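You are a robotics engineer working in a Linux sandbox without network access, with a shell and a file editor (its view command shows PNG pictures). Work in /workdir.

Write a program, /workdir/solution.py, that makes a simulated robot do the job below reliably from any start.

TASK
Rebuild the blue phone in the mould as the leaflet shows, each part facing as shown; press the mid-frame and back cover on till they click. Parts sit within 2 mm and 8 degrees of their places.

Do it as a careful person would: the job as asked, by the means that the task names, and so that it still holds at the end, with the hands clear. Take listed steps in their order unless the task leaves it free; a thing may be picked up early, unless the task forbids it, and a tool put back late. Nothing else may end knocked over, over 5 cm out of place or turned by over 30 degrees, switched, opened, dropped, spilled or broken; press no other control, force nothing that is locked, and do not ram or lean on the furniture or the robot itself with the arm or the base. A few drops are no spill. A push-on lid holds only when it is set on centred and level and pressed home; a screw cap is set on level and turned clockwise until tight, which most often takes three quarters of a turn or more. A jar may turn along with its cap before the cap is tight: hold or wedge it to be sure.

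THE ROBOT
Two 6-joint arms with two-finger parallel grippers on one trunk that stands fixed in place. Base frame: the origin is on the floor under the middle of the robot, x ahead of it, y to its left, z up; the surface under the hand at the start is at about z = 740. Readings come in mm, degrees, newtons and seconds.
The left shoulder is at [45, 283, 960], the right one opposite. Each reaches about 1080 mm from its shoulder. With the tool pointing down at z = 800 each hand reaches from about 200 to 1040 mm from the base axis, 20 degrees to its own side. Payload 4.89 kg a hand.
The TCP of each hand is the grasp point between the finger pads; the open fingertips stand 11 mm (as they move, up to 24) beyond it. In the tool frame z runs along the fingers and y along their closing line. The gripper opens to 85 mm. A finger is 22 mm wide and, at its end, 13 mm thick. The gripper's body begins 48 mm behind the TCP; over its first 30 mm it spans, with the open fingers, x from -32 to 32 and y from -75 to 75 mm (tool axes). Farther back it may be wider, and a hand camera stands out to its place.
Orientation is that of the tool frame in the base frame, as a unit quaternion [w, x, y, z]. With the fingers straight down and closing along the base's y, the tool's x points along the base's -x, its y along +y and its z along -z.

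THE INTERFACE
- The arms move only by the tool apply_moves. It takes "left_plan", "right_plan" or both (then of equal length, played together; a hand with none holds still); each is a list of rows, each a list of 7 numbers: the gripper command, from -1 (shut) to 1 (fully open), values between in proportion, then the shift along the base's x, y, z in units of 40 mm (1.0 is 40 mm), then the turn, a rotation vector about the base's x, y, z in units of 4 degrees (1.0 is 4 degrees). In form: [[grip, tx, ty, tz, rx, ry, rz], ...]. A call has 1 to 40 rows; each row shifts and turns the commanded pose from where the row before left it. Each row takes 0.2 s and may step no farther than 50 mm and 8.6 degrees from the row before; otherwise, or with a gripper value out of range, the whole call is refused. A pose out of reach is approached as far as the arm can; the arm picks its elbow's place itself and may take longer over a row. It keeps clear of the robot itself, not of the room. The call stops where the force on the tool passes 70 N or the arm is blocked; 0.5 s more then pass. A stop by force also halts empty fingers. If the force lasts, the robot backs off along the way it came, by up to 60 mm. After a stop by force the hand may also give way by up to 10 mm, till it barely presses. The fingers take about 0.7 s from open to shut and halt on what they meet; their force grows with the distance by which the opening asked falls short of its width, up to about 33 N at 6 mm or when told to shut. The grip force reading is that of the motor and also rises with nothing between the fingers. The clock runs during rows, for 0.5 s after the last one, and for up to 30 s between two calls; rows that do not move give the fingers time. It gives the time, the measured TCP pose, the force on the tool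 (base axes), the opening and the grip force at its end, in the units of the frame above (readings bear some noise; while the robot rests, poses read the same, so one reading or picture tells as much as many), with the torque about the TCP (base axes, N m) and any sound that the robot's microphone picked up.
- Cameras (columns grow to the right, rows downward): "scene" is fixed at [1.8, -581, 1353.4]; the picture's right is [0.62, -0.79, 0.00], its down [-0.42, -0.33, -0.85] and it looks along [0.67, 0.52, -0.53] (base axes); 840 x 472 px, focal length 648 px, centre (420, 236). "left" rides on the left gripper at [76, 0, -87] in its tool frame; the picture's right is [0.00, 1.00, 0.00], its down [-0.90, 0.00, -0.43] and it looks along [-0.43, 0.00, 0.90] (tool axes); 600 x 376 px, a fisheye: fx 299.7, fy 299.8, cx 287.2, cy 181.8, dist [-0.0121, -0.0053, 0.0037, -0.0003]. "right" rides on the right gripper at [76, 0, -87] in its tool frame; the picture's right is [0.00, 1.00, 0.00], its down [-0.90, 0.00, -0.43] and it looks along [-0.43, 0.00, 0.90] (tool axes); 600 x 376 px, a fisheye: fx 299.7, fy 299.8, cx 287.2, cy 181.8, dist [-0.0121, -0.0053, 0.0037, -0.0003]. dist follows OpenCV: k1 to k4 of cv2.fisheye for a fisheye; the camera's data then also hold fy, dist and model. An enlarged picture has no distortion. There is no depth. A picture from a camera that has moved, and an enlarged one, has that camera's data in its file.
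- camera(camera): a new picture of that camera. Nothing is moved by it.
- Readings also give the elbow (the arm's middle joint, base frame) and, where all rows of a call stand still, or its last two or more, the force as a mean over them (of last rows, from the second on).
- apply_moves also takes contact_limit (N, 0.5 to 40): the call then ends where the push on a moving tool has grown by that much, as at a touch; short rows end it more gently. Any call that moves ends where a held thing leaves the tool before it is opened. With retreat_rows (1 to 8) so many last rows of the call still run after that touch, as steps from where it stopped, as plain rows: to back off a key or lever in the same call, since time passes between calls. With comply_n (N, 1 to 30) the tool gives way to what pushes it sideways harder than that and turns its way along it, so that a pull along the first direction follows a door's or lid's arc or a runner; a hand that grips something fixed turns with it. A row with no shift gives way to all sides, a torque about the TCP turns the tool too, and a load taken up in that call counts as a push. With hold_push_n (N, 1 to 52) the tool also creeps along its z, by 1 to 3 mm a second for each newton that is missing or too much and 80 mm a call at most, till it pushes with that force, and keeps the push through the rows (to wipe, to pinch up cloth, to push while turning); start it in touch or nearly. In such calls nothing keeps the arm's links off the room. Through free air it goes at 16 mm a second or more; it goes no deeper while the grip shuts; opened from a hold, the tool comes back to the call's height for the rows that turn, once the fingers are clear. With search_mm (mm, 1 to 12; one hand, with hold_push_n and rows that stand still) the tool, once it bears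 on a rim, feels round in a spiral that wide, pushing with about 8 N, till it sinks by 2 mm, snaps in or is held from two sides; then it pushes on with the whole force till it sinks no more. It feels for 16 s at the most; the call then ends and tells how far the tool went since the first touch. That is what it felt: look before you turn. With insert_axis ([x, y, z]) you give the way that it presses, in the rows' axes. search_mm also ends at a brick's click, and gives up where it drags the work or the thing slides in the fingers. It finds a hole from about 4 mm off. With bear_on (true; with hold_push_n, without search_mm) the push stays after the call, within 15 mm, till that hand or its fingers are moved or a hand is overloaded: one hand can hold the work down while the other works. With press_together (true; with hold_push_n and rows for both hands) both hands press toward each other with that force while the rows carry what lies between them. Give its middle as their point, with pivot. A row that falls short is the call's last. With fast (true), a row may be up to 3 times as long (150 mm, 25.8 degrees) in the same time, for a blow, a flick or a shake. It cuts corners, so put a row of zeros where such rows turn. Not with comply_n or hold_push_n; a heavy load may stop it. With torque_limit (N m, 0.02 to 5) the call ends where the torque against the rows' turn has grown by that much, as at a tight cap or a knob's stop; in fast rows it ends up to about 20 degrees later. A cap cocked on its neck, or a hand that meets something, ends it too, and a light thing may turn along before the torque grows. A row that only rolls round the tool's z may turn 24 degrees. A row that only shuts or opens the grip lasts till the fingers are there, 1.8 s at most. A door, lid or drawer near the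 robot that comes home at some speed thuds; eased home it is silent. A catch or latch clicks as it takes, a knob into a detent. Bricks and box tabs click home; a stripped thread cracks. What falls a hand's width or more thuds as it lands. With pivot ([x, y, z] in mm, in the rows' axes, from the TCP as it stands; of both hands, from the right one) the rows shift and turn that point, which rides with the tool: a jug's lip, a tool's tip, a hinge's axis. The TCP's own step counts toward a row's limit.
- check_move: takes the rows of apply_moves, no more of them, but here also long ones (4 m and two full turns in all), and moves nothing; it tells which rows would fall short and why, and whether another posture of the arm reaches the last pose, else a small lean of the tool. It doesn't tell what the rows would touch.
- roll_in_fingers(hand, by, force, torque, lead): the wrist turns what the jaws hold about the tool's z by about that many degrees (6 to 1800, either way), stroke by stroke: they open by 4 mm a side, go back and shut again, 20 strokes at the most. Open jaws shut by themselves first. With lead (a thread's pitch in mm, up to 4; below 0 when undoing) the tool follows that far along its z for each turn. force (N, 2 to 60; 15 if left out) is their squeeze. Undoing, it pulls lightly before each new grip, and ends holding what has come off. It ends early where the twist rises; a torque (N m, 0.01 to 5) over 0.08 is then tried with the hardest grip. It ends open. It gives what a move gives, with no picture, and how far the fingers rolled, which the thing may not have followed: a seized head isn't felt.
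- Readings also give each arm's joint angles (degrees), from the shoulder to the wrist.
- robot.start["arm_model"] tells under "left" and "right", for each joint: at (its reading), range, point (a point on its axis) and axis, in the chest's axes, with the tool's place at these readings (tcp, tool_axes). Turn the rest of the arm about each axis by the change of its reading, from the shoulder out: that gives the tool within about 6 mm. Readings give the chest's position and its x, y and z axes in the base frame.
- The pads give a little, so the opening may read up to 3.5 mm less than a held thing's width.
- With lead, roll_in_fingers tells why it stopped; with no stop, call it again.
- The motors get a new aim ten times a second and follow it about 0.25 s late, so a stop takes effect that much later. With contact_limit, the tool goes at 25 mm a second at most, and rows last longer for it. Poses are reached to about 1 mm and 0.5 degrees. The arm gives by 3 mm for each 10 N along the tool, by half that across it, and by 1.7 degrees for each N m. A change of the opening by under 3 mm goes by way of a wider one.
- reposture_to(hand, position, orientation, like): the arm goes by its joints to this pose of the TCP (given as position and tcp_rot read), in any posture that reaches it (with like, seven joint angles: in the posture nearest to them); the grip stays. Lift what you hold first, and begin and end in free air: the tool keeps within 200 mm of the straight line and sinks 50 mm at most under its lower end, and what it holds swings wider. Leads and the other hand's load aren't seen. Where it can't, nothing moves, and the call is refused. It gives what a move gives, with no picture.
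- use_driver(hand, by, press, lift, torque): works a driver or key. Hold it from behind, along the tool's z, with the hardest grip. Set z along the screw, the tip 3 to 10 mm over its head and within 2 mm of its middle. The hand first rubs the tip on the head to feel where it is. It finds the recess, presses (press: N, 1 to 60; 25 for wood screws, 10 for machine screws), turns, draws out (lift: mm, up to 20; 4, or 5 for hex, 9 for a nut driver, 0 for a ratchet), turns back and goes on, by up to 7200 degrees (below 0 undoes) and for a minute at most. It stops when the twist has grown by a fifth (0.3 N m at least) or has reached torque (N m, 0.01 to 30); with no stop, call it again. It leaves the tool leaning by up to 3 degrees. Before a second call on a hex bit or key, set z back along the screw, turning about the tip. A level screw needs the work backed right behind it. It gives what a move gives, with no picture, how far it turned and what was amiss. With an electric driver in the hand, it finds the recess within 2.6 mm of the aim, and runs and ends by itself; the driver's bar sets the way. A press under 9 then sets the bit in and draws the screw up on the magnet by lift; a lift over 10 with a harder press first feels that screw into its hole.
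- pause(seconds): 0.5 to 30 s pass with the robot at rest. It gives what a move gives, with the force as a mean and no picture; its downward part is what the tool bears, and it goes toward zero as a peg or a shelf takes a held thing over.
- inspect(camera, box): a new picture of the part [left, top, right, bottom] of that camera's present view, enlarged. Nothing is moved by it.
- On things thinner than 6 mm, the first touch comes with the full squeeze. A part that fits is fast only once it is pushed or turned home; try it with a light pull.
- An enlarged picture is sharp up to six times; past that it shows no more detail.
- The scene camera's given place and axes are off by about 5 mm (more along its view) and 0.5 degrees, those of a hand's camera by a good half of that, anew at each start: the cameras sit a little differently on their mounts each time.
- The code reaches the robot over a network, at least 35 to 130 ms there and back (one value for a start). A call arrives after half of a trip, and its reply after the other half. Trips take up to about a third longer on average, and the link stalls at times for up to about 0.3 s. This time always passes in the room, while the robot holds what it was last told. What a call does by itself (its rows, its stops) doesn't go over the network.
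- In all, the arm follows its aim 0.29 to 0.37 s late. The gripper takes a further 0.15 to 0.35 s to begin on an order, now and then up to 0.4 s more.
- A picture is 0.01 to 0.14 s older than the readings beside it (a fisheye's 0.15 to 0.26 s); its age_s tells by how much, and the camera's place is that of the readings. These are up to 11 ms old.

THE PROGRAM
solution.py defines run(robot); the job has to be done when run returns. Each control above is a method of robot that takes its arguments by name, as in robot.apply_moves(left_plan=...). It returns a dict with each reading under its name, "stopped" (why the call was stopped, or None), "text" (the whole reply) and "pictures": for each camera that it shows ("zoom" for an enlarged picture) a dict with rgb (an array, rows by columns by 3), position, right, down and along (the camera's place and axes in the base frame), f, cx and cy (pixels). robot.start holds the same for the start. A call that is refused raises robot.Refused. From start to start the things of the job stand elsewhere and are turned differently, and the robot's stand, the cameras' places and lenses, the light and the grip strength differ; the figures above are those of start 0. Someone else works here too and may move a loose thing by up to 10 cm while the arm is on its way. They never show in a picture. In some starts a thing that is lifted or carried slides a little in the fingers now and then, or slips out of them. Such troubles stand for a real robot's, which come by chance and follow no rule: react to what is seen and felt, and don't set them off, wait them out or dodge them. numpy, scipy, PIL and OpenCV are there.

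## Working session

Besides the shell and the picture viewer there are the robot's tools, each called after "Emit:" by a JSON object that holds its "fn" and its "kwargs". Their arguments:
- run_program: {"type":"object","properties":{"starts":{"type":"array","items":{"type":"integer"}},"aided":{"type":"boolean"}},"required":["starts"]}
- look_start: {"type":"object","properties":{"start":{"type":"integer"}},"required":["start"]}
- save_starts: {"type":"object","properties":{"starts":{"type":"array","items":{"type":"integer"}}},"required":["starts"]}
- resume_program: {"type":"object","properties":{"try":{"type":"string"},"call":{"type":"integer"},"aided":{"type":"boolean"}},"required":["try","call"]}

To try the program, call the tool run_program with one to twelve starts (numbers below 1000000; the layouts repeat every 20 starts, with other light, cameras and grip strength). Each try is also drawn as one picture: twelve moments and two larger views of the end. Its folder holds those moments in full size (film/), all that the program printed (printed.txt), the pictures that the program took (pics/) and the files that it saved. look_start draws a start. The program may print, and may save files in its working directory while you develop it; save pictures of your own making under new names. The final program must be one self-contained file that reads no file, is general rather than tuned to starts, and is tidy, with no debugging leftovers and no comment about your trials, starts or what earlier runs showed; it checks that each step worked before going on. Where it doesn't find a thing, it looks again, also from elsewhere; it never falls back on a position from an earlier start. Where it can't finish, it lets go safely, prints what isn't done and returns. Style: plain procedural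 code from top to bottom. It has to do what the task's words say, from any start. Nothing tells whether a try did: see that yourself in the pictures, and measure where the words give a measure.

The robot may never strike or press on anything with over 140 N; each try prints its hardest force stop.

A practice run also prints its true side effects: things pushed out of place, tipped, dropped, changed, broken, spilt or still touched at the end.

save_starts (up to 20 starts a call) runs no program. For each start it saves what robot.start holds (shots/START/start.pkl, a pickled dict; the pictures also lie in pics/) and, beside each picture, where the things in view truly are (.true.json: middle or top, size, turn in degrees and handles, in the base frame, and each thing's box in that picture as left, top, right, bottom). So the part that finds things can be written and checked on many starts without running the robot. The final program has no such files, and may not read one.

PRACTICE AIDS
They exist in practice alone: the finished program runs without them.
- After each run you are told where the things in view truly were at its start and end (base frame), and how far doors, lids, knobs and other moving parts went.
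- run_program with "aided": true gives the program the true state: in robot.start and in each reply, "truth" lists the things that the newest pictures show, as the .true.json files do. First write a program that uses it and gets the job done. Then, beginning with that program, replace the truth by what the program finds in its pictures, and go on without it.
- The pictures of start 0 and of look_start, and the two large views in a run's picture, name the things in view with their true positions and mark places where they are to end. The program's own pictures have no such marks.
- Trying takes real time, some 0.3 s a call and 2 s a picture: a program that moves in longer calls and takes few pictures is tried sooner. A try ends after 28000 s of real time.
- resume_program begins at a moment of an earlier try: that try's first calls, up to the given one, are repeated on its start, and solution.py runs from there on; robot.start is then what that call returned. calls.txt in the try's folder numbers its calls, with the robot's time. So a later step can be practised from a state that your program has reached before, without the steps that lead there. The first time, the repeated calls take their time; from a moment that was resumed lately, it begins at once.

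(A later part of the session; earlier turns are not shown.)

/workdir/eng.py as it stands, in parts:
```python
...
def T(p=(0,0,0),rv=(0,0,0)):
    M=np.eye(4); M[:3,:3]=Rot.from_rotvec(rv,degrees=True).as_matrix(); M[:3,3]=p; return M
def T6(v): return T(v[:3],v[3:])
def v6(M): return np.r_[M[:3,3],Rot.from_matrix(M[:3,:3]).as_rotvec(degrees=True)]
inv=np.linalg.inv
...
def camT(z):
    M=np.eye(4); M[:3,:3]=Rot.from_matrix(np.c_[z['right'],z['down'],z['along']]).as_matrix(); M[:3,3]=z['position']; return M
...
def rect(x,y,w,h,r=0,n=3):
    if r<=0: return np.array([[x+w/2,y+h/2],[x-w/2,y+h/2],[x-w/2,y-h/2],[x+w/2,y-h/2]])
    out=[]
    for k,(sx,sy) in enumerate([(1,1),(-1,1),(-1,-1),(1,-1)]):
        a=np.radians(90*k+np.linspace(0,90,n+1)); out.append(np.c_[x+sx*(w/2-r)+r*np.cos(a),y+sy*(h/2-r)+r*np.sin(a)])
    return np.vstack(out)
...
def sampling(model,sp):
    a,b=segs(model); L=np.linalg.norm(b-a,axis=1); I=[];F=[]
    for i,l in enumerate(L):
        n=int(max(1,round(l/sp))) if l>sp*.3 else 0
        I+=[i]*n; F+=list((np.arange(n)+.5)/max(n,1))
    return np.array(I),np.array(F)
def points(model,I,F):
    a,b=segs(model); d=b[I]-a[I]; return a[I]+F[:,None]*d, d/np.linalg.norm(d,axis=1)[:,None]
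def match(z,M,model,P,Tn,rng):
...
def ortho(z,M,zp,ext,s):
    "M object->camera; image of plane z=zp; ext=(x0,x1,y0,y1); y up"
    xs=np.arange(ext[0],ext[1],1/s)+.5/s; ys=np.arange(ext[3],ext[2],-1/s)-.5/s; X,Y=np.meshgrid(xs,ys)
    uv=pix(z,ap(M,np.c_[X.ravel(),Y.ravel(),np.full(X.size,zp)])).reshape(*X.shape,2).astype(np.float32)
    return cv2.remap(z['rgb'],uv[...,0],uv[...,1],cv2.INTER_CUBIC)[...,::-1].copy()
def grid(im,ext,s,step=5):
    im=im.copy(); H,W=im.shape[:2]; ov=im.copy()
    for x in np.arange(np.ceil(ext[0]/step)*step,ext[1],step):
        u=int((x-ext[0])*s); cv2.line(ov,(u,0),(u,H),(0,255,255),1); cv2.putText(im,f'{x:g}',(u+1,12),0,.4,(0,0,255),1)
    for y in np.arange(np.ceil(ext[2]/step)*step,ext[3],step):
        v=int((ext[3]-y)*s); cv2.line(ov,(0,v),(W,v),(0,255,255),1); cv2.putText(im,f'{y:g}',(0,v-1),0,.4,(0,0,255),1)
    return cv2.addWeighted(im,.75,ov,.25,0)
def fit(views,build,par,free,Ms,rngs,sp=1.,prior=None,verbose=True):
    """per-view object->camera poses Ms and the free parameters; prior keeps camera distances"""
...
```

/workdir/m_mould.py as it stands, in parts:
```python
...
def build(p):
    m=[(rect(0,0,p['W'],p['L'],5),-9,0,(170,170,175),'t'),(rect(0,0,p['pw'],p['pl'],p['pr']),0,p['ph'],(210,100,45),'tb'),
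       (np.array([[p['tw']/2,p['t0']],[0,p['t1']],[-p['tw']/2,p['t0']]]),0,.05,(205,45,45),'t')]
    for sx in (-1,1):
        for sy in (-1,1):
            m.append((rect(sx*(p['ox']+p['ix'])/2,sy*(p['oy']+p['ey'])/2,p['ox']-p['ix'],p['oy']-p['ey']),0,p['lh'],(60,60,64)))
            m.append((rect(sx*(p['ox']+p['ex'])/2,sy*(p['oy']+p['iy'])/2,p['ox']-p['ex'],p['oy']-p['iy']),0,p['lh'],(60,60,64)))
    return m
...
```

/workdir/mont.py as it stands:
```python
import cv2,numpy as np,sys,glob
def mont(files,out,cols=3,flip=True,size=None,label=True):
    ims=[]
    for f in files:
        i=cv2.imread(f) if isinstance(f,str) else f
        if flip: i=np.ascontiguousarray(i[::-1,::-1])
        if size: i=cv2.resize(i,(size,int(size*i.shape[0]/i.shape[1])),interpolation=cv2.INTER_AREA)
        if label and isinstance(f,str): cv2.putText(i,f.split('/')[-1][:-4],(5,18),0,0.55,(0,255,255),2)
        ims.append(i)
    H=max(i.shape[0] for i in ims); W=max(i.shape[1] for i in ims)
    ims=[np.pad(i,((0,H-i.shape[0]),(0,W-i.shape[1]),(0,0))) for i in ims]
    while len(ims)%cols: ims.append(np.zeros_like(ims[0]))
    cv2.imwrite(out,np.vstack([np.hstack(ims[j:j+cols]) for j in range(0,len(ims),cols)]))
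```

```bash
cd /workdir; cat > m3.py <<'EOF'
from m_mould import *
import lib0
np.set_printoptions(suppress=True,precision=2,linewidth=200)
par,_=pickle.load(open('mould_fit2.pkl','rb'))
LL=pickle.load(open('runs/006_start0/log.pkl','rb'))
L=[z for z in LL if z['tag'] in('rep','mould')]
O=T([591,0,753],[0,0,-90]); Ms=[inv(camT(z))@O for z in L]
b0=lambda p:[q[:4]+('',) if i not in (1,2) else q for i,q in enumerate(build(p))]
par,Ms,ms=fit(L,b0,par,['pw','t0','t1','tw','ph'],Ms,[(7,0),(6,0),(5,0),(4,0),(3,0)],sp=1.5,prior=Ms)
par,Ms,ms=fit(L,b0,par,['pw','t0','t1','tw','ph'],Ms,[(4,0),(3,0),(2,0),(2,1),(1,1),(1,1),(.5,1),(.5,1)],sp=1.5)
pickle.dump((par,Ms),open('mould_fit3.pkl','wb'))
CAM=np.eye(4); CAM[:3,:3]=lib0.CAM_R; CAM[:3,3]=lib0.CAM_P
def H(pr):
    M=np.eye(4); M[:3,3]=pr[0]; M[:3,:3]=pr[1]; return M
p0=L[0]['cmd'][0]
for z,M in zip(L,Ms):
    print(z['cmd'][0]-p0,'| obj by cmd',v6(H(z['cmd'])@CAM@M@T(rv=[0,0,90])),'| tcp-cmd',z['tcp'][0]-z['cmd'][0],'| pic-cmd',(camT(z)@inv(CAM))[:3,3]-z['cmd'][0], v6(camT(z)@inv(H(z['cmd'])@CAM))[3:])
EOF
python m3.py
```

```text
res mm [0.04 0.04 0.04 0.05 0.04 0.05 0.05 0.05 0.04 0.04 0.05 0.04 0.05 0.05 0.05 0.04 0.05 0.04 0.05 0.04 0.05 0.05 0.05 0.05 0.05 0.05 0.05 0.05 0.04 0.03 0.04 0.05 0.05 0.05 0.05 0.05 0.03 0.05 0.03
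 0.07 0.04 0.03 0.05 0.04 0.07 0.06 0.04 0.04 0.02 0.04 0.02]
{'W': 90.5, 'L': 161.81, 'pw': 44.09, 'pl': 107.5, 'pr': 3.53, 'ph': 6.58, 'tw': 20.96, 't0': 65.29, 't1': 78.58, 'ox': 31.91, 'ix': 28.56, 'oy': 61.69, 'iy': 58.56, 'ey': 43.7, 'ex': 14.14, 'lh': 7.83}
res mm [0.03 0.03 0.03 0.04 0.03 0.03 0.03 0.03 0.03 0.03 0.03 0.03 0.03 0.03 0.03 0.03 0.03 0.03 0.04 0.03 0.04 0.04 0.04 0.04 0.04 0.03 0.04 0.04 0.02 0.02 0.03 0.03 0.03 0.04 0.03 0.03 0.04 0.04 0.04
 0.02 0.02 0.02 0.02 0.01 0.05 0.03 0.03 0.03 0.03 0.02 0.02]
{'W': 90.5, 'L': 161.81, 'pw': 44.16, 'pl': 107.5, 'pr': 3.53, 'ph': 6.54, 'tw': 21.0, 't0': 65.19, 't1': 78.44, 'ox': 31.91, 'ix': 28.56, 'oy': 61.69, 'iy': 58.56, 'ey': 43.7, 'ex': 14.14, 'lh': 7.83}
[0. 0. 0.] | obj by cmd [592.99   0.02 754.54  -0.2   -0.07  -0.18] | tcp-cmd [ 0.8  -0.2  -0.52] | pic-cmd [-0.22  0.27 -1.82] [-0.07  0.08  0.05]
[0.3 0.  0. ] | obj by cmd [593.28   0.04 754.52  -0.15  -0.07  -0.18] | tcp-cmd [ 0.5  -0.2  -0.52] | pic-cmd [-0.51  0.27 -1.82] [-0.07  0.07  0.05]
[0.6 0.  0. ] | obj by cmd [593.6    0.03 754.53  -0.2   -0.07  -0.17] | tcp-cmd [ 0.2  -0.2  -0.52] | pic-cmd [-0.82  0.27 -1.82] [-0.07  0.08  0.05]
[0.9 0.  0. ] | obj by cmd [593.29   0.82 754.49  -0.11  -0.06  -0.18] | tcp-cmd [ 0.1  -1.6  -0.82] | pic-cmd [-1.74 -0.85 -1.55] [-0.03  0.09  0.07]
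[0.6 0.  0. ] | obj by cmd [593.01   0.81 754.54  -0.13  -0.06  -0.18] | tcp-cmd [ 0.4  -1.6  -0.92] | pic-cmd [-1.44 -0.85 -1.55] [-0.03  0.09  0.07]
[0.3 0.  0. ] | obj by cmd [593.31   0.08 754.56  -0.23  -0.05  -0.17] | tcp-cmd [-0.8   1.1  -0.82] | pic-cmd [-1.3   0.07 -2.21] [-0.11  0.06  0.03]
[0. 0. 0.] | obj by cmd [593.02   0.08 754.53  -0.17  -0.07  -0.17] | tcp-cmd [-0.5   1.1  -0.82] | pic-cmd [-1.    0.07 -2.21] [-0.11  0.06  0.03]
[0.  0.3 0. ] | obj by cmd [593.01   0.38 754.55  -0.15  -0.07  -0.18] | tcp-cmd [-0.5   0.8  -0.72] | pic-cmd [-1.   -0.23 -2.21] [-0.11  0.06  0.03]
[0.  0.6 0. ] | obj by cmd [593.01   0.67 754.57  -0.16  -0.06  -0.18] | tcp-cmd [-0.5   0.5  -0.72] | pic-cmd [-1.   -0.52 -2.21] [-0.11  0.06  0.03]
[0.  0.3 0. ] | obj by cmd [593.     0.38 754.56  -0.11  -0.06  -0.18] | tcp-cmd [-0.5   0.8  -0.72] | pic-cmd [-1.   -0.23 -2.21] [-0.11  0.06  0.03]
[0. 0. 0.] | obj by cmd [593.01   0.08 754.56  -0.15  -0.07  -0.18] | tcp-cmd [-0.5   1.1  -0.72] | pic-cmd [-1.    0.07 -2.21] [-0.11  0.06  0.03]
[0.  0.  0.3] | obj by cmd [593.02   0.09 754.86  -0.12  -0.07  -0.18] | tcp-cmd [-0.5   1.1  -1.02] | pic-cmd [-1.    0.07 -2.51] [-0.11  0.06  0.03]
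[0.  0.  0.6] | obj by cmd [593.02   0.08 755.14  -0.14  -0.08  -0.17] | tcp-cmd [-0.5   1.1  -1.32] | pic-cmd [-1.    0.07 -2.81] [-0.11  0.06  0.03]
[0. 0. 0.] | obj by cmd [593.01   0.09 754.54  -0.17  -0.06  -0.17] | tcp-cmd [-0.5   1.1  -0.82] | pic-cmd [-1.    0.07 -2.21] [-0.11  0.06  0.03]
[ 0.   0.  -0.5] | obj by cmd [593.01   0.08 754.04  -0.16  -0.06  -0.17] | tcp-cmd [-0.5   1.1  -0.32] | pic-cmd [-1.    0.07 -1.71] [-0.11  0.06  0.03]
[5. 0. 0.] | obj by cmd [593.5    0.53 754.37  -0.21  -0.08  -0.17] | tcp-cmd [-0.7  -1.6  -0.22] | pic-cmd [-1.09 -0.75 -1.5 ] [0.02 0.06 0.08]
[0. 0. 0.] | obj by cmd [592.35   0.62 754.61  -0.11  -0.07  -0.17] | tcp-cmd [1.3  0.2  0.18] | pic-cmd [-0.64 -0.63 -2.04] [-0.02  0.09  0.15]
[-5.  0.  0.] | obj by cmd [592.72   0.74 754.65  -0.2   -0.09  -0.16] | tcp-cmd [-1.4  -0.4  -2.02] | pic-cmd [-0.99 -0.5  -2.41] [-0.07 -0.01  0.09]
[0. 0. 0.] | obj by cmd [593.92   0.66 754.51  -0.16  -0.09  -0.17] | tcp-cmd [-1.6   0.   -0.62] | pic-cmd [-1.78 -1.32 -1.6 ] [-0.04  0.06  0.03]
[0. 5. 0.] | obj by cmd [593.84   0.39 755.46  -0.09  -0.13  -0.17] | tcp-cmd [-1.1  -0.9  -1.12] | pic-cmd [-1.86 -0.47 -3.16] [0.03 0.11 0.06]
[0. 0. 0.] | obj by cmd [593.48   0.4  755.4    0.    -0.08  -0.17] | tcp-cmd [-1.4  -0.3  -1.42] | pic-cmd [-0.36 -1.75 -2.36] [-0.04  0.11  0.08]
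[ 0. -5.  0.] | obj by cmd [593.4    0.54 755.31  -0.11  -0.06  -0.17] | tcp-cmd [-1.2  -0.6  -1.62] | pic-cmd [-1.05 -2.27 -3.26] [-0.08  0.03  0.04]
[0. 0. 0.] | obj by cmd [593.53   0.42 755.39  -0.25  -0.08  -0.16] | tcp-cmd [-1.8  -0.2  -1.62] | pic-cmd [-1.65 -1.55 -2.65] [-0.09  0.1  -0.01]
[ 0.  0. 20.] | obj by cmd [593.7    0.41 755.33  -0.21  -0.14  -0.16] | tcp-cmd [-0.4   0.1  -1.42] | pic-cmd [-2.04 -1.12 -3.54] [-0.07  0.09  0.14]
[0. 0. 0.] | obj by cmd [594.15  -0.2  754.14  -0.21  -0.08  -0.17] | tcp-cmd [-2.1   0.4   0.68] | pic-cmd [-0.36 -0.6  -1.19] [ 0.07 -0.03 -0.01]
[  0.   0. -20.] | obj by cmd [594.12  -0.1  753.95  -0.15  -0.02  -0.17] | tcp-cmd [-1.4   0.6  -1.12] | pic-cmd [-2.42  0.82 -1.03] [-0.09  0.08  0.12]
[0. 0. 0.] | obj by cmd [593.5    0.57 754.2   -0.13  -0.09  -0.15] | tcp-cmd [-1.3  -0.6   0.08] | pic-cmd [-0.85 -0.55 -1.07] [-0.04  0.03  0.09]
[0. 0. 0.] | obj by cmd [592.72  -0.25 754.71  -0.18   0.18  -0.18] | tcp-cmd [ 0.1   0.9  -1.82] | pic-cmd [-1.15  0.59 -1.38] [-0.04 -0.03  0.12]
[0. 0. 0.] | obj by cmd [593.36  -0.27 754.74  -0.13  -0.13  -0.17] | tcp-cmd [ 0.    1.   -1.72] | pic-cmd [-1.2   0.59 -1.41] [-0.03  0.06  0.1 ]
[0. 0. 0.] | obj by cmd [593.36  -0.26 754.71  -0.16  -0.13  -0.17] | tcp-cmd [ 0.    1.   -1.62] | pic-cmd [-1.19  0.59 -1.4 ] [-0.03  0.06  0.1 ]
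[0. 0. 0.] | obj by cmd [593.81   0.37 754.46  -0.26  -0.27  -0.21] | tcp-cmd [-0.2  -0.4  -0.72] | pic-cmd [-0.99 -1.82 -1.28] [0.06 0.19 0.14]
[0. 0. 0.] | obj by cmd [593.56   0.48 754.38  -0.17  -0.14  -0.36] | tcp-cmd [-0.1  -0.4  -0.72] | pic-cmd [-1.12 -1.76 -1.12] [0.03 0.15 0.22]
[0. 0. 0.] | obj by cmd [593.55   0.48 754.41  -0.16  -0.14  -0.36] | tcp-cmd [-0.2  -0.4  -0.82] | pic-cmd [-1.12 -1.76 -1.12] [0.03 0.15 0.22]
[0. 0. 0.] | obj by cmd [593.12   0.46 754.16   0.03  -0.08  -0.02] | tcp-cmd [-1.   -0.1   0.68] | pic-cmd [ 0.23  0.09 -2.3 ] [ 0.03 -0.02 -0.12]
[0. 0. 0.] | obj by cmd [593.11   0.56 754.54  -0.01  -0.11   0.14] | tcp-cmd [-0.9  -0.3   0.18] | pic-cmd [ 0.12 -0.09 -2.31] [ 0.06 -0.01 -0.21]
[0. 0. 0.] | obj by cmd [593.1    0.56 754.55  -0.01  -0.1    0.14] | tcp-cmd [-0.9  -0.3   0.18] | pic-cmd [ 0.12 -0.09 -2.31] [ 0.06 -0.01 -0.21]
[ -5.18 -26.81 -34.67] | obj by cmd [587.7   -3.39 752.09   0.14  -0.33  -0.23] | tcp-cmd [ 0.88 -0.59 -1.06] | pic-cmd [ 0.76  0.78 -2.41] [-0.06  0.22  0.16]
[36.22 44.9  90.67] | obj by cmd [590.3    0.3  759.24   0.05  -0.59   0.19] | tcp-cmd [-0.72 -1.9  -1.39] | pic-cmd [ 0.37 -1.15 -2.38] [-0.    0.11 -0.01]
[ 23.76  23.32 -13.21] | obj by cmd [589.22  -1.54 755.69  -0.07  -0.14  -0.27] | tcp-cmd [-0.96  0.38 -1.21] | pic-cmd [-1.1   0.48 -3.19] [ 0.23 -0.06  0.34]
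[ 25.78 -26.81 -34.67] | obj by cmd [592.02  -2.74 752.1   -0.23  -0.05   0.01] | tcp-cmd [ 0.12 -1.19 -1.16] | pic-cmd [-1.26 -1.34 -2.92] [ 0.22 -0.29 -0.05]
[-15.62  44.9   90.67] | obj by cmd [591.66   0.12 759.33  -0.5    0.1   -0.01] | tcp-cmd [-1.08 -1.9  -1.19] | pic-cmd [-1.48 -1.75 -3.86] [ 0.31 -0.07 -0.11]
[ -3.16  23.32 -13.21] | obj by cmd [592.18  -0.45 755.52  -0.22  -0.1   -0.21] | tcp-cmd [-0.54 -1.22 -2.81] | pic-cmd [-1.67 -0.21 -2.58] [0.07 0.19 0.14]
[ 41.26   0.   -34.67] | obj by cmd [595.94   0.89 751.85  -0.17  -0.36   0.07] | tcp-cmd [-1.25 -0.6  -1.76] | pic-cmd [-2.67 -1.09 -2.49] [ 0.06 -0.02 -0.19]
[-41.55   0.    90.67] | obj by cmd [592.66   0.48 759.    -0.03  -0.11  -0.04] | tcp-cmd [-1.95 -0.6  -2.19] | pic-cmd [-2.8  -0.57 -2.94] [-0.05 -0.01 -0.14]
[-16.63   0.   -13.21] | obj by cmd [592.5    1.95 756.06   0.15   0.15  -0.13] | tcp-cmd [ 0.03 -0.9  -3.21] | pic-cmd [-0.73 -2.72 -4.34] [-0.1   0.01 -0.  ]
[ 25.78  26.81 -34.67] | obj by cmd [592.09   4.77 751.84  -0.23  -0.64  -0.25] | tcp-cmd [ 0.12 -0.51 -2.06] | pic-cmd [-0.35 -0.87 -2.78] [-0.04  0.23  0.2 ]
[-15.62 -44.9   90.67] | obj by cmd [592.24   1.84 759.48   0.08  -0.06   0.07] | tcp-cmd [ 0.22 -1.7  -2.69] | pic-cmd [-2.26 -1.74 -4.85] [ 0.08  0.14 -0.18]
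[ -3.16 -23.32 -13.21] | obj by cmd [591.75   1.81 756.61  -0.22   0.19  -0.01] | tcp-cmd [-0.94 -0.48 -2.91] | pic-cmd [-1.4  -0.5  -3.32] [ 0.13 -0.12  0.05]
[ -5.18  26.81 -34.67] | obj by cmd [588.08   4.37 752.93   0.02  -0.48  -0.12] | tcp-cmd [-1.62 -0.11 -2.36] | pic-cmd [-1.29 -0.96 -2.73] [-0.11  0.1   0.03]
[ 36.22 -44.9   90.67] | obj by cmd [589.89   1.49 759.94  -0.11  -0.19  -0.31] | tcp-cmd [-1.22 -0.3  -3.19] | pic-cmd [-1.07 -2.22 -3.61] [ 0.03 -0.15  0.05]
[ 23.76 -23.32 -13.21] | obj by cmd [589.19   2.59 756.64   0.18  -0.03  -0.28] | tcp-cmd [ 0.34  0.42 -2.61] | pic-cmd [-0.13 -1.42 -3.17] [-0.22 -0.03  0.09]
```

```bash
cd /workdir; cat > m4.py <<'EOF'
from m_mould import *
import lib0
np.set_printoptions(suppress=True,precision=2,linewidth=200)
par,Ms=pickle.load(open('mould_fit3.pkl','rb'))
LL=pickle.load(open('runs/006_start0/log.pkl','rb'))
L=[z for z in LL if z['tag'] in('rep','mould')]
keep=[0,15,20,24,26,29,32,35]+list(range(36,51)); L=[L[i] for i in keep]; Ms=[Ms[i] for i in keep]
CAM=np.eye(4); CAM[:3,:3]=lib0.CAM_R; CAM[:3,3]=lib0.CAM_P
def H(pr):
    M=np.eye(4); M[:3,3]=pr[0]; M[:3,:3]=pr[1]; return M
from scipy.optimize import least_squares
for name,fn in (('pic',camT),('tcp',lambda z:H(z['tcp'])@CAM),('cmd',lambda z:H(z['cmd'])@CAM)):
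  def res(x):
    out=[]
    for z,M in zip(L,Ms):
        M=M.copy(); M[:3,3]*=1+x[12]/100
        E=fn(z)@T6(x[:6])@M; d=v6(inv(O@T6(x[6:12]))@E); out.append(d*[1,1,1,4,4,4])
    return np.ravel(out)
  r=least_squares(res,np.zeros(13)); print(name,r.x.round(2)); R=r.fun.reshape(-1,6)/[1,1,1,4,4,4]; print(R.std(0).round(2)); print(np.sqrt(np.diag(inv(r.jac.T@r.jac)))*r.fun.std()); print(v6(O@T6(r.x[6:12])))
EOF
python m4.py
python -c "
from mont import *
import pickle
LL=pickle.load(open('runs/006_start0/log.pkl','rb'))
L=[z for z in LL if z['tag']=='finger']
mont([np.ascontiguousarray(L[i]['rgb'][...,::-1]) for i in (0,1,3,5,6,8)],'v/a.png')
L=[z for z in LL if z['tag']=='pocketed screen frame']
mont([np.ascontiguousarray(L[i]['rgb'][...,::-1]) for i in (1,2,10,11,13,17)],'v/b.png')
"
```

```text
pic [-0.24 -4.55 -5.68 -0.1   0.06 -0.06  2.16 -8.2  -0.77  0.16 -0.06 -0.01  4.23]
[0.62 0.61 0.62 0.16 0.12 0.09]
[0.25 0.26 0.73 0.03 0.05 0.11 0.13 0.13 0.51 0.03 0.03 0.12 0.26]
[589.8   -0.16 748.23   0.08  -0.18 -90.01]
tcp [-0.45 -5.04 -5.35 -0.01  0.13 -0.18  1.88 -8.03 -0.36  0.18 -0.07  0.11  4.26]
[0.47 0.71 0.64 0.19 0.11 0.09]
[0.26 0.27 0.76 0.03 0.06 0.12 0.14 0.14 0.53 0.03 0.03 0.13 0.27]
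[589.97   0.12 748.64   0.08  -0.19 -89.89]
cmd [-0.66 -4.86 -6.77 -0.03  0.18 -0.3   1.33 -7.46  1.73  0.16 -0.08  0.22  4.7 ]
[0.53 0.57 0.65 0.18 0.15 0.14]
[0.28 0.28 0.79 0.04 0.06 0.12 0.15 0.14 0.55 0.04 0.04 0.13 0.28]
[590.54   0.67 750.73   0.07  -0.19 -89.78]
```

View /workdir/v/a.png

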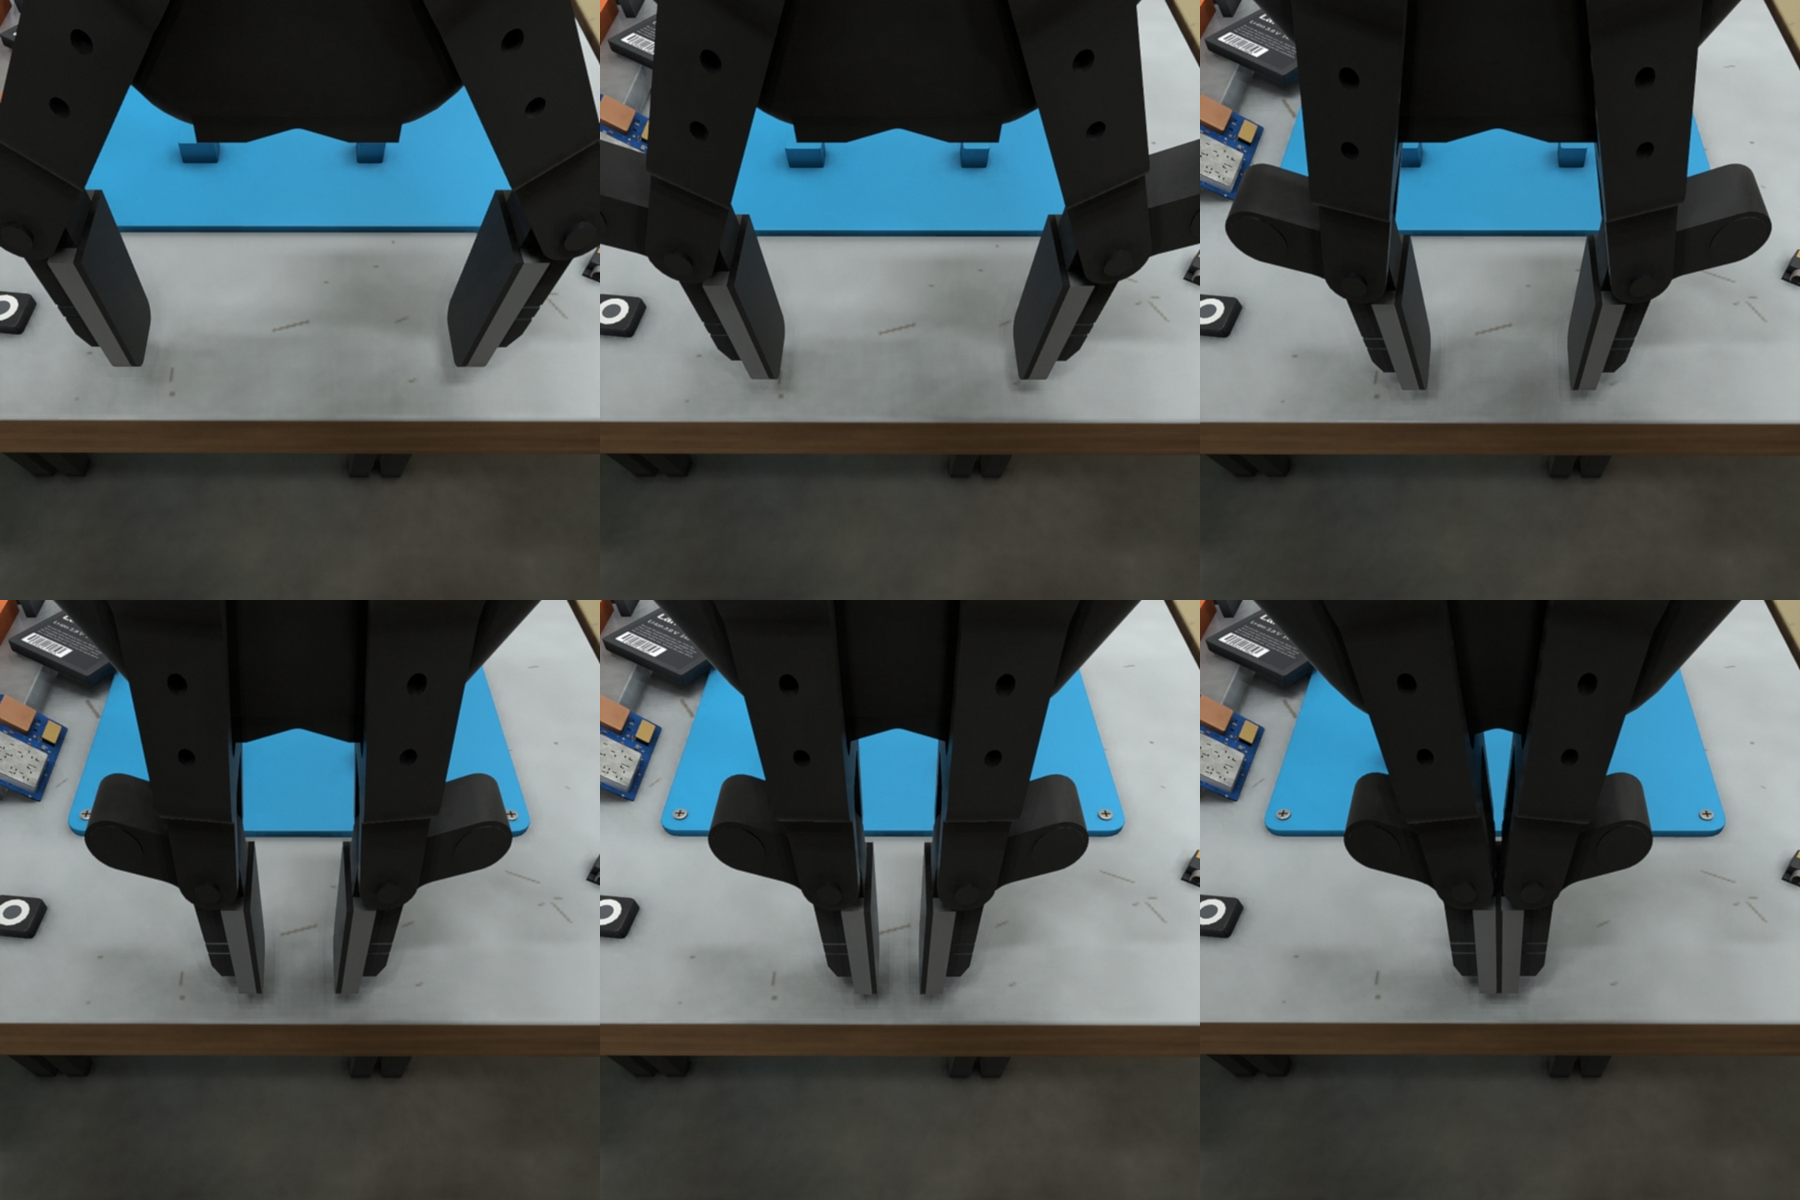

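View /workdir/v/b.png

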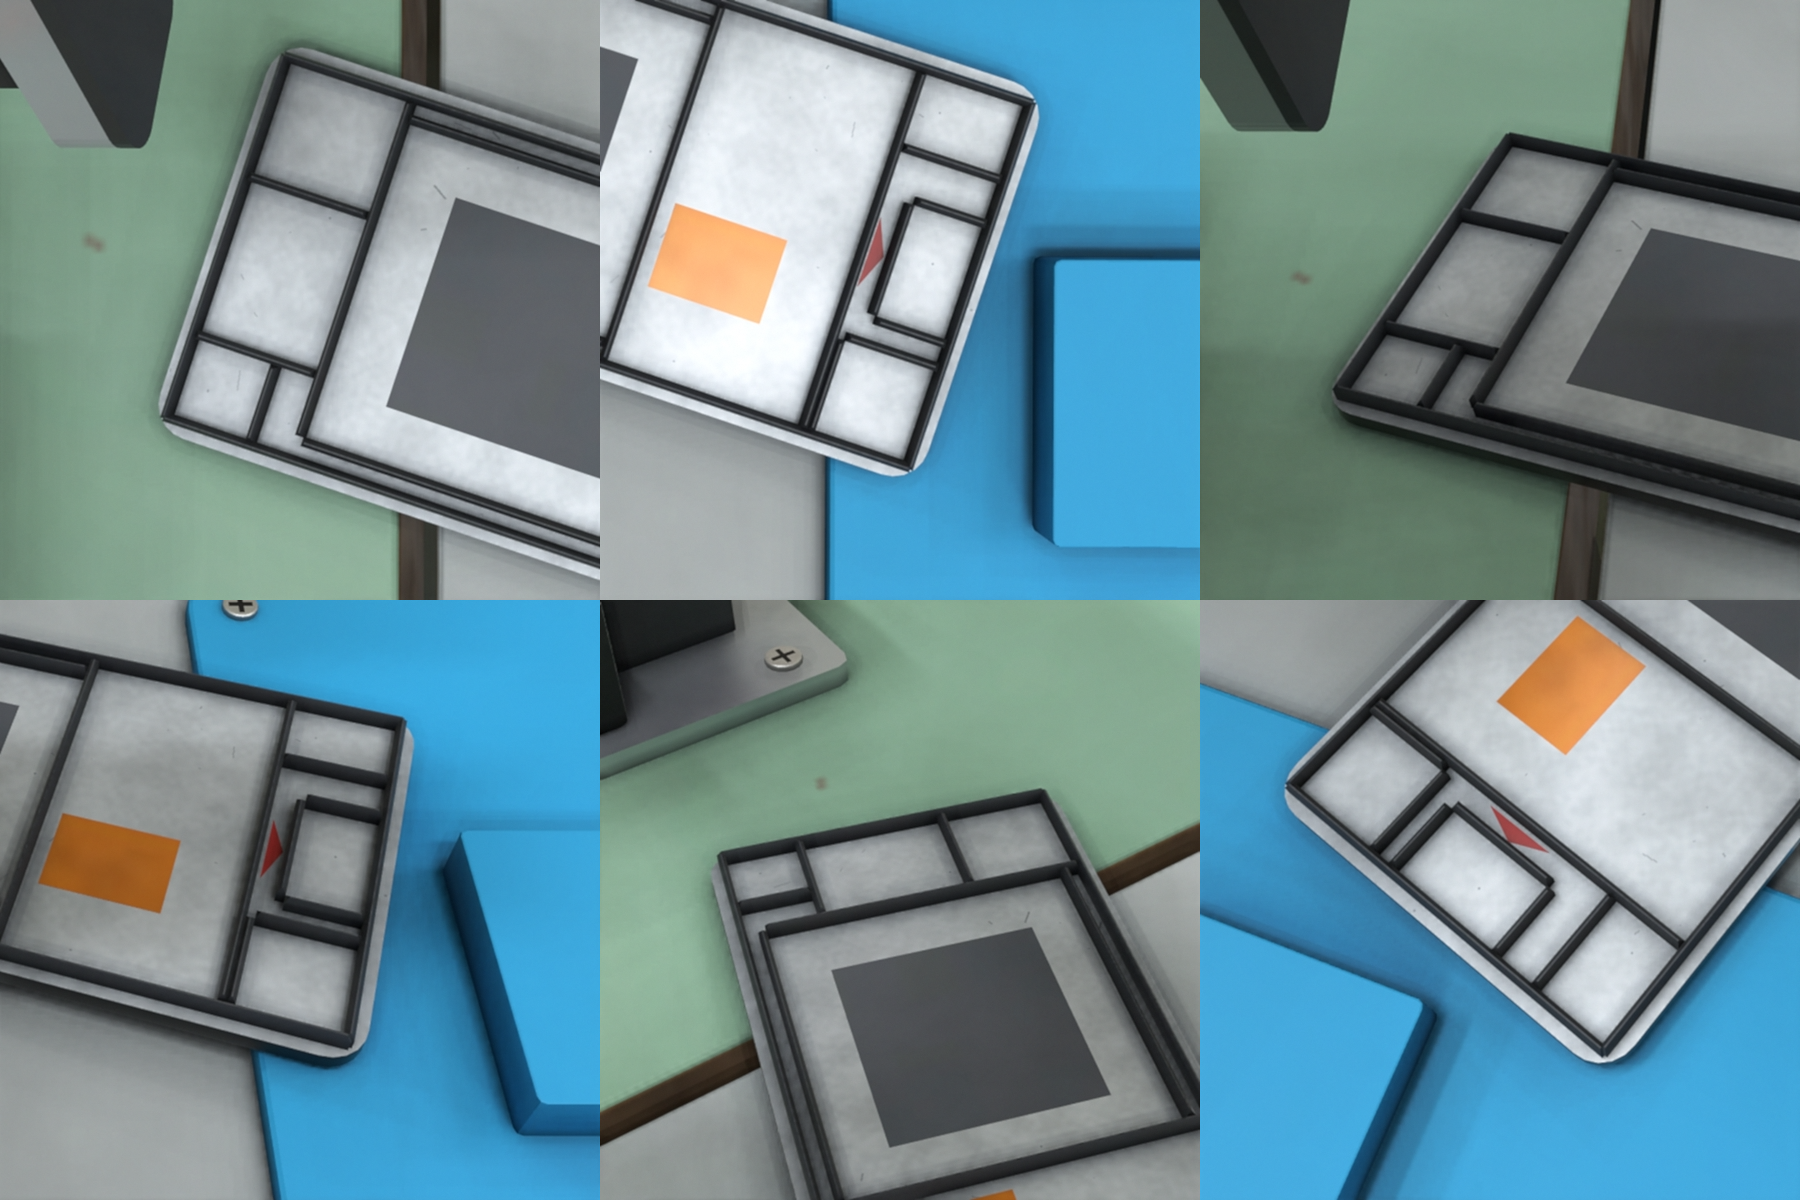

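```bash
cd /workdir; cat > m5.py <<'EOF'
from eng import *
from mont import mont
import json
np.set_printoptions(suppress=True,precision=2,linewidth=200)
LL=pickle.load(open('runs/006_start0/log.pkl','rb'))
HE=T6(np.array([-0.3,-4.7,-5.5,-0.07,0.08,-0.1]))
TR={t['name']:t for t in json.load(open('shots/0/pics/000_left.true.json'))['things']}
NAMES=dict(frame='pocketed screen frame',board='blue logic board',jack='headphone jack module',ear='silver earpiece module',cam='square rear camera',spk='black and white loudspeaker',port='green port board',motor='round vibration motor',batt='yellow-banded battery',mid='small mid-frame',cover='blue back cover')
def views(k): return [z for z in LL if z['tag']==NAMES[k]]
def init(k,az):
    t=TR[NAMES[k]]; a=np.radians(az)
    return T(t['centre'])@T(rv=t['tilt']*np.array([np.cos(a),np.sin(a),0]))@T(rv=[0,0,t['yaw']])@T([0,0,-t['size'][2]/2])
if __name__=='__main__':
    out={}; ims=[]
    for k in NAMES:
        t=TR[NAMES[k]]; V=views(k); w,l,h=t['size']
        if k=='frame': V=V[::3]
        hh={'board':1.2,'port':1.2,'frame':2.5,'cam':3}.get(k,h)
        model=[(rect(0,0,w,l,1),0,hh,(50,50,50),'tb')]; I,F=sampling(model,2); P,Tn=points(model,I,F)
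        best=None
        for az in (range(0,360,15) if t['tilt'] else [0]):
            O=init(k,az); sc=0
            for z in V:
                m=match(z,inv(camT(z)@HE)@O,model,P,Tn,2); sc+=(m['ok']*m['w']/(1+(m['off']/5)**2)).sum()
            if best is None or sc>best[0]: best=sc,az,O
        out[k]=best[2]; print(k,best[1])
        s=560/(max(w,l)+6); ext=(-300/s,300/s,-300/s,300/s)
        ims.append(grid(ortho(V[0],inv(camT(V[0])@HE)@best[2],h if k not in('frame',) else 2.5,ext,s),ext,s,10 if l>60 else 5 if l>20 else 2))
    pickle.dump(out,open('init.pkl','wb'))
    mont(ims[1:7],'v/a.png',flip=False); mont(ims[7:]+ims[:1],'v/b.png',flip=False)
EOF
python m5.py
```

```text
frame 210
board 0
jack 0
ear 0
cam 0
spk 0
port 0
motor 0
batt 0
mid 120
cover 315
```

View /workdir/v/a.png

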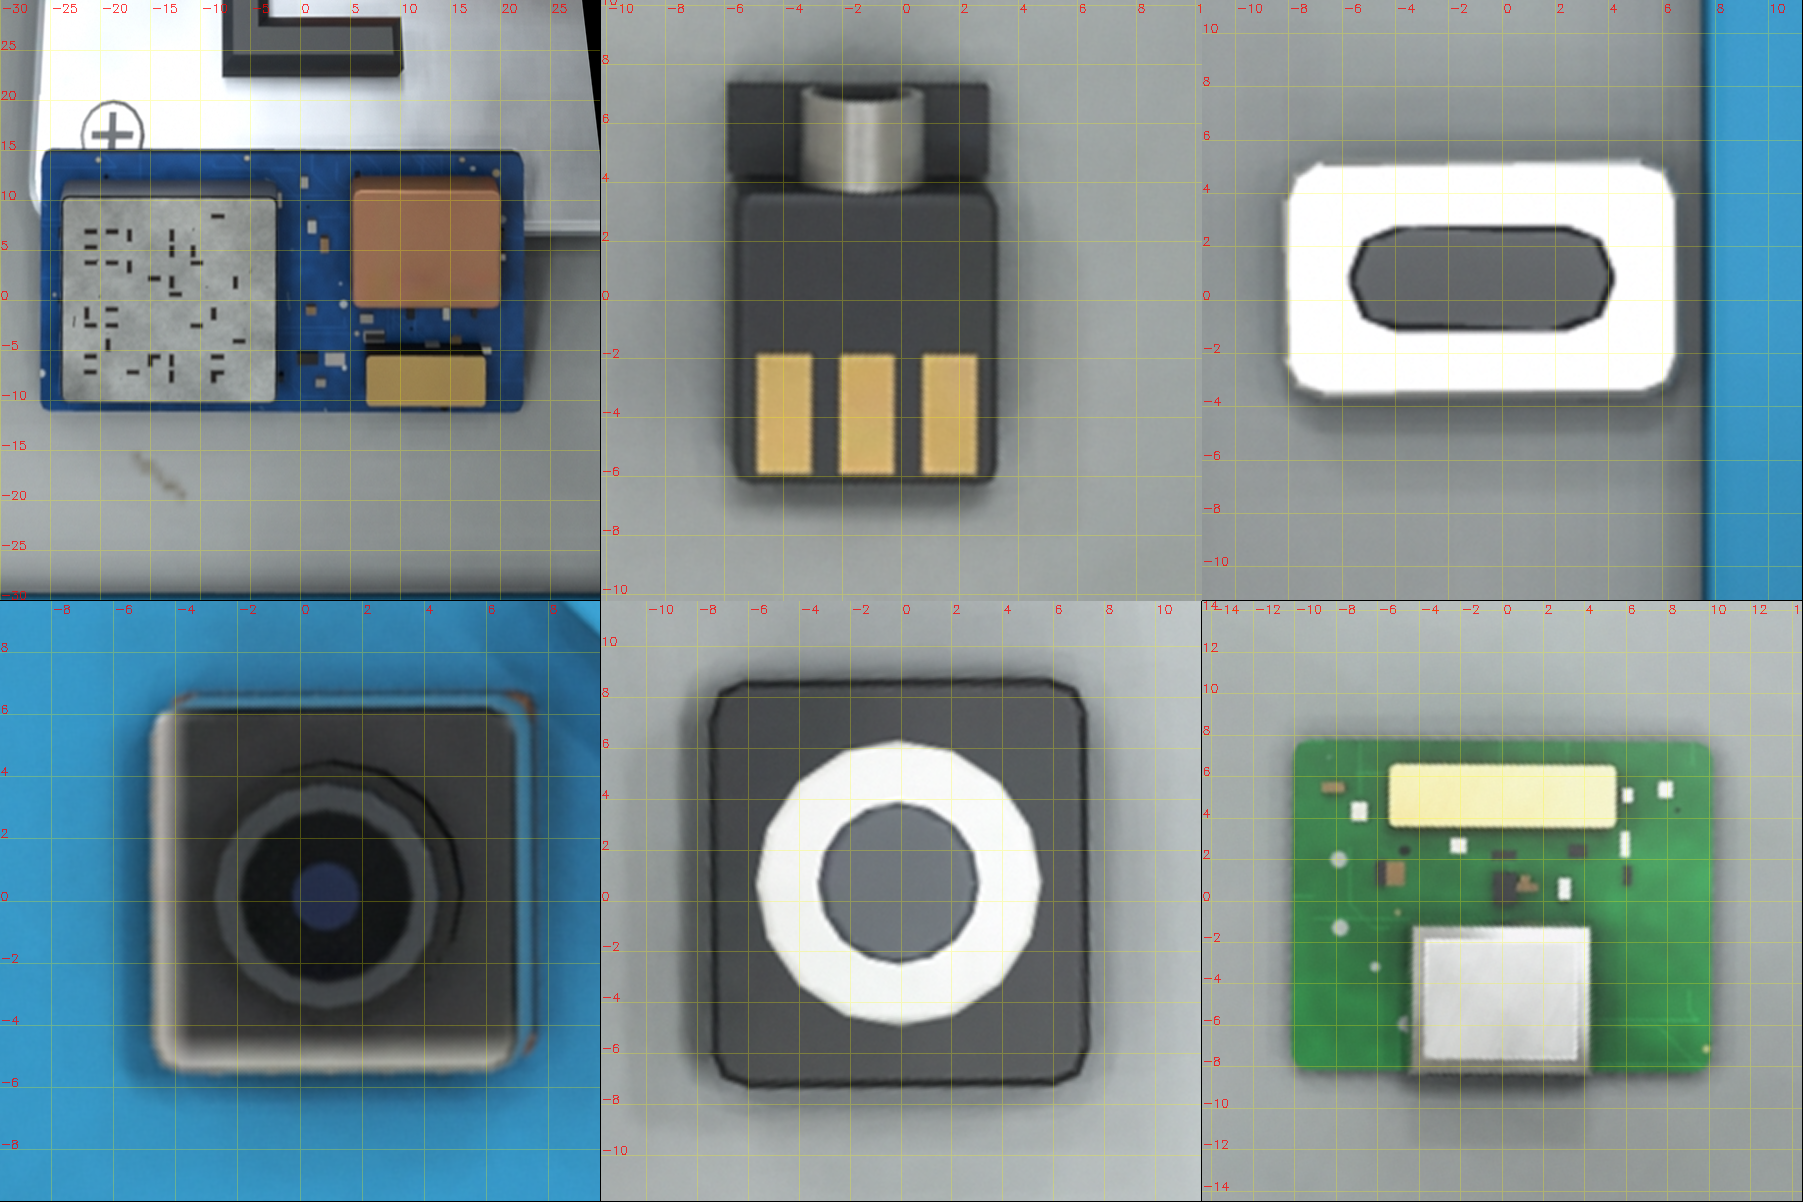

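View /workdir/v/b.png

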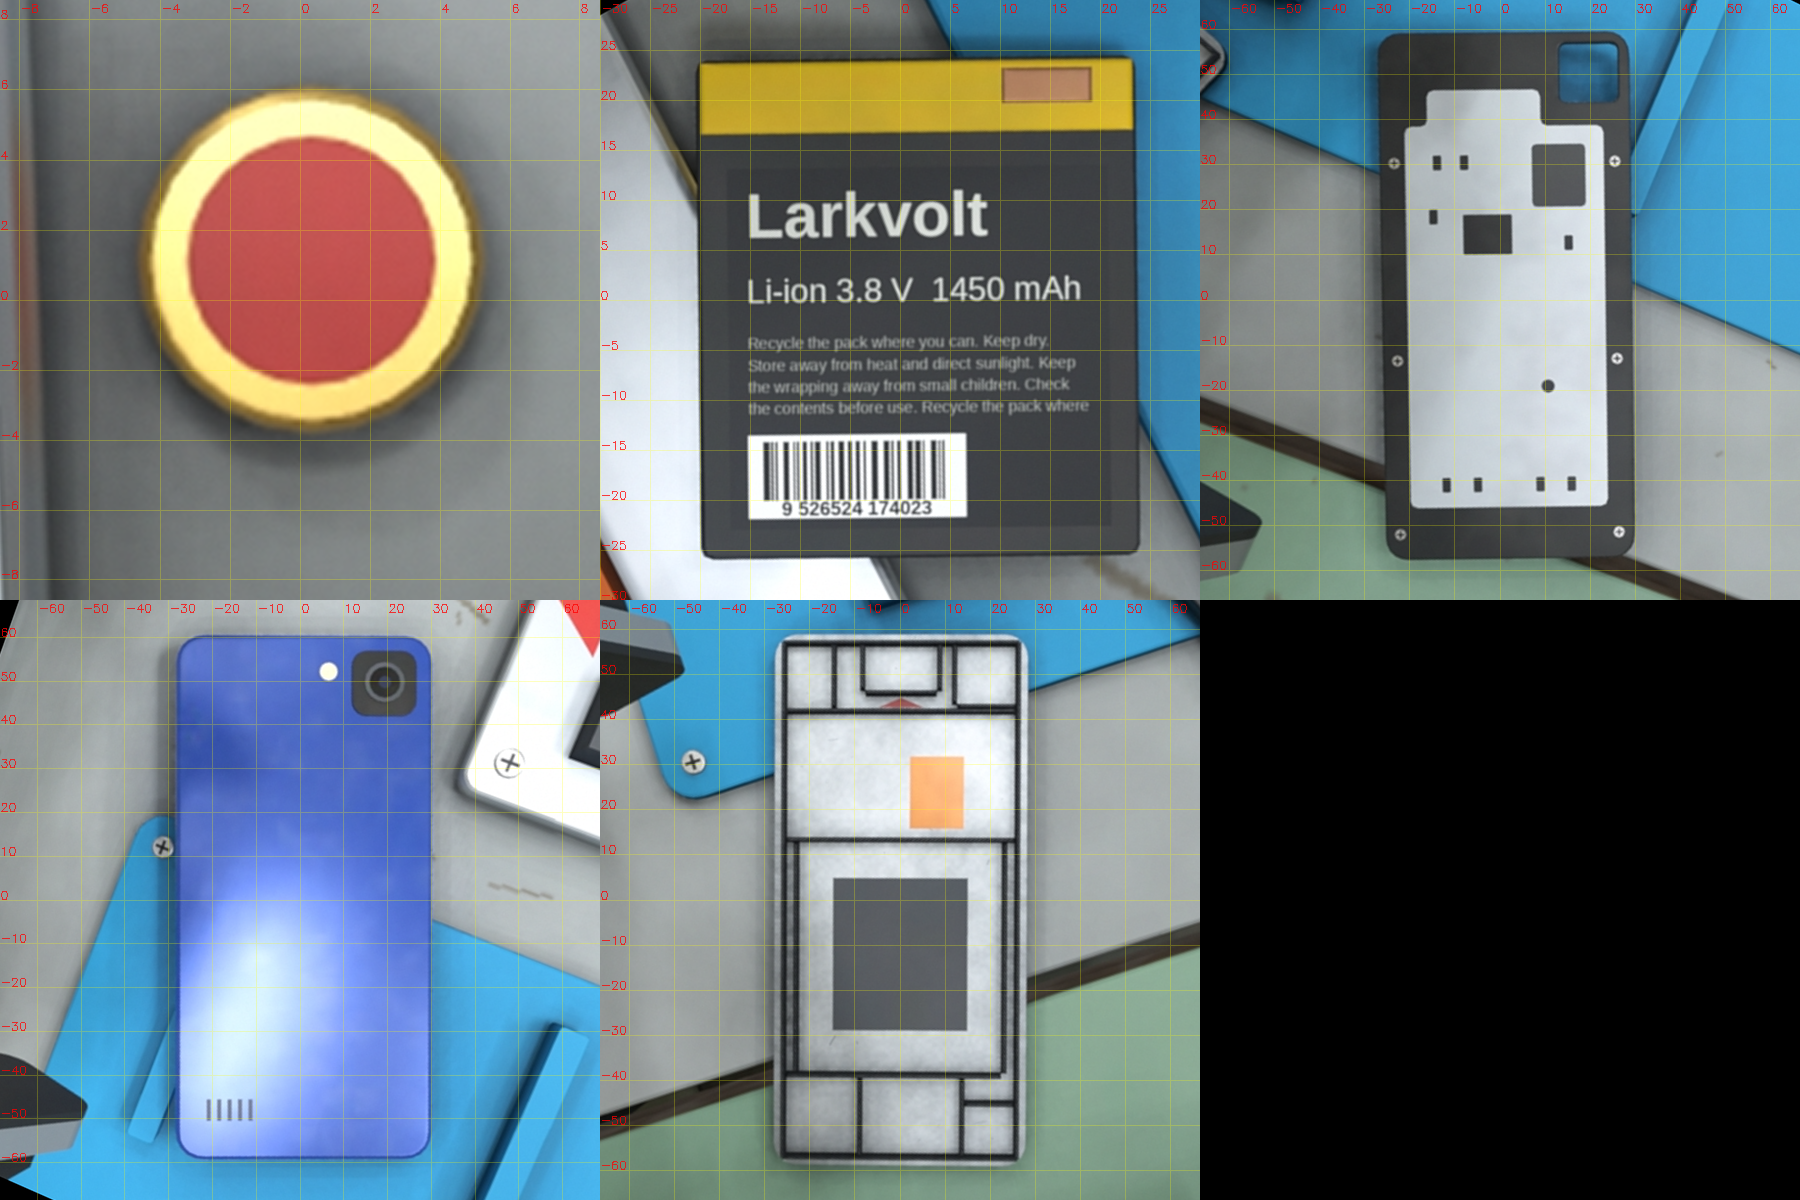

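```bash
cd /workdir; python -c "
from m5 import *
ims=[]
for k in ('jack','ear','cam','spk','port','motor'):
    V=views(k)
    for i in (1,3,5): ims.append(np.ascontiguousarray(V[i]['rgb'][150:450,150:450,::-1]))
for k,ii in (('board',(1,3,5)),('batt',(1,3,5))):
    V=views(k)
    for i in ii: ims.append(cv2.resize(V[i]['rgb'][30:570,30:570,::-1],(300,300),interpolation=cv2.INTER_AREA))
mont(ims,'v/a.png',cols=6)
ims=[]
for k,ii in (('mid',(1,3,5)),('cover',(1,3,5))):
    V=views(k)
    for i in ii: ims.append(np.ascontiguousarray(V[i]['rgb'][100:500,:,::-1]))
mont(ims,'v/b.png')
"
```

```text
(no output)
```

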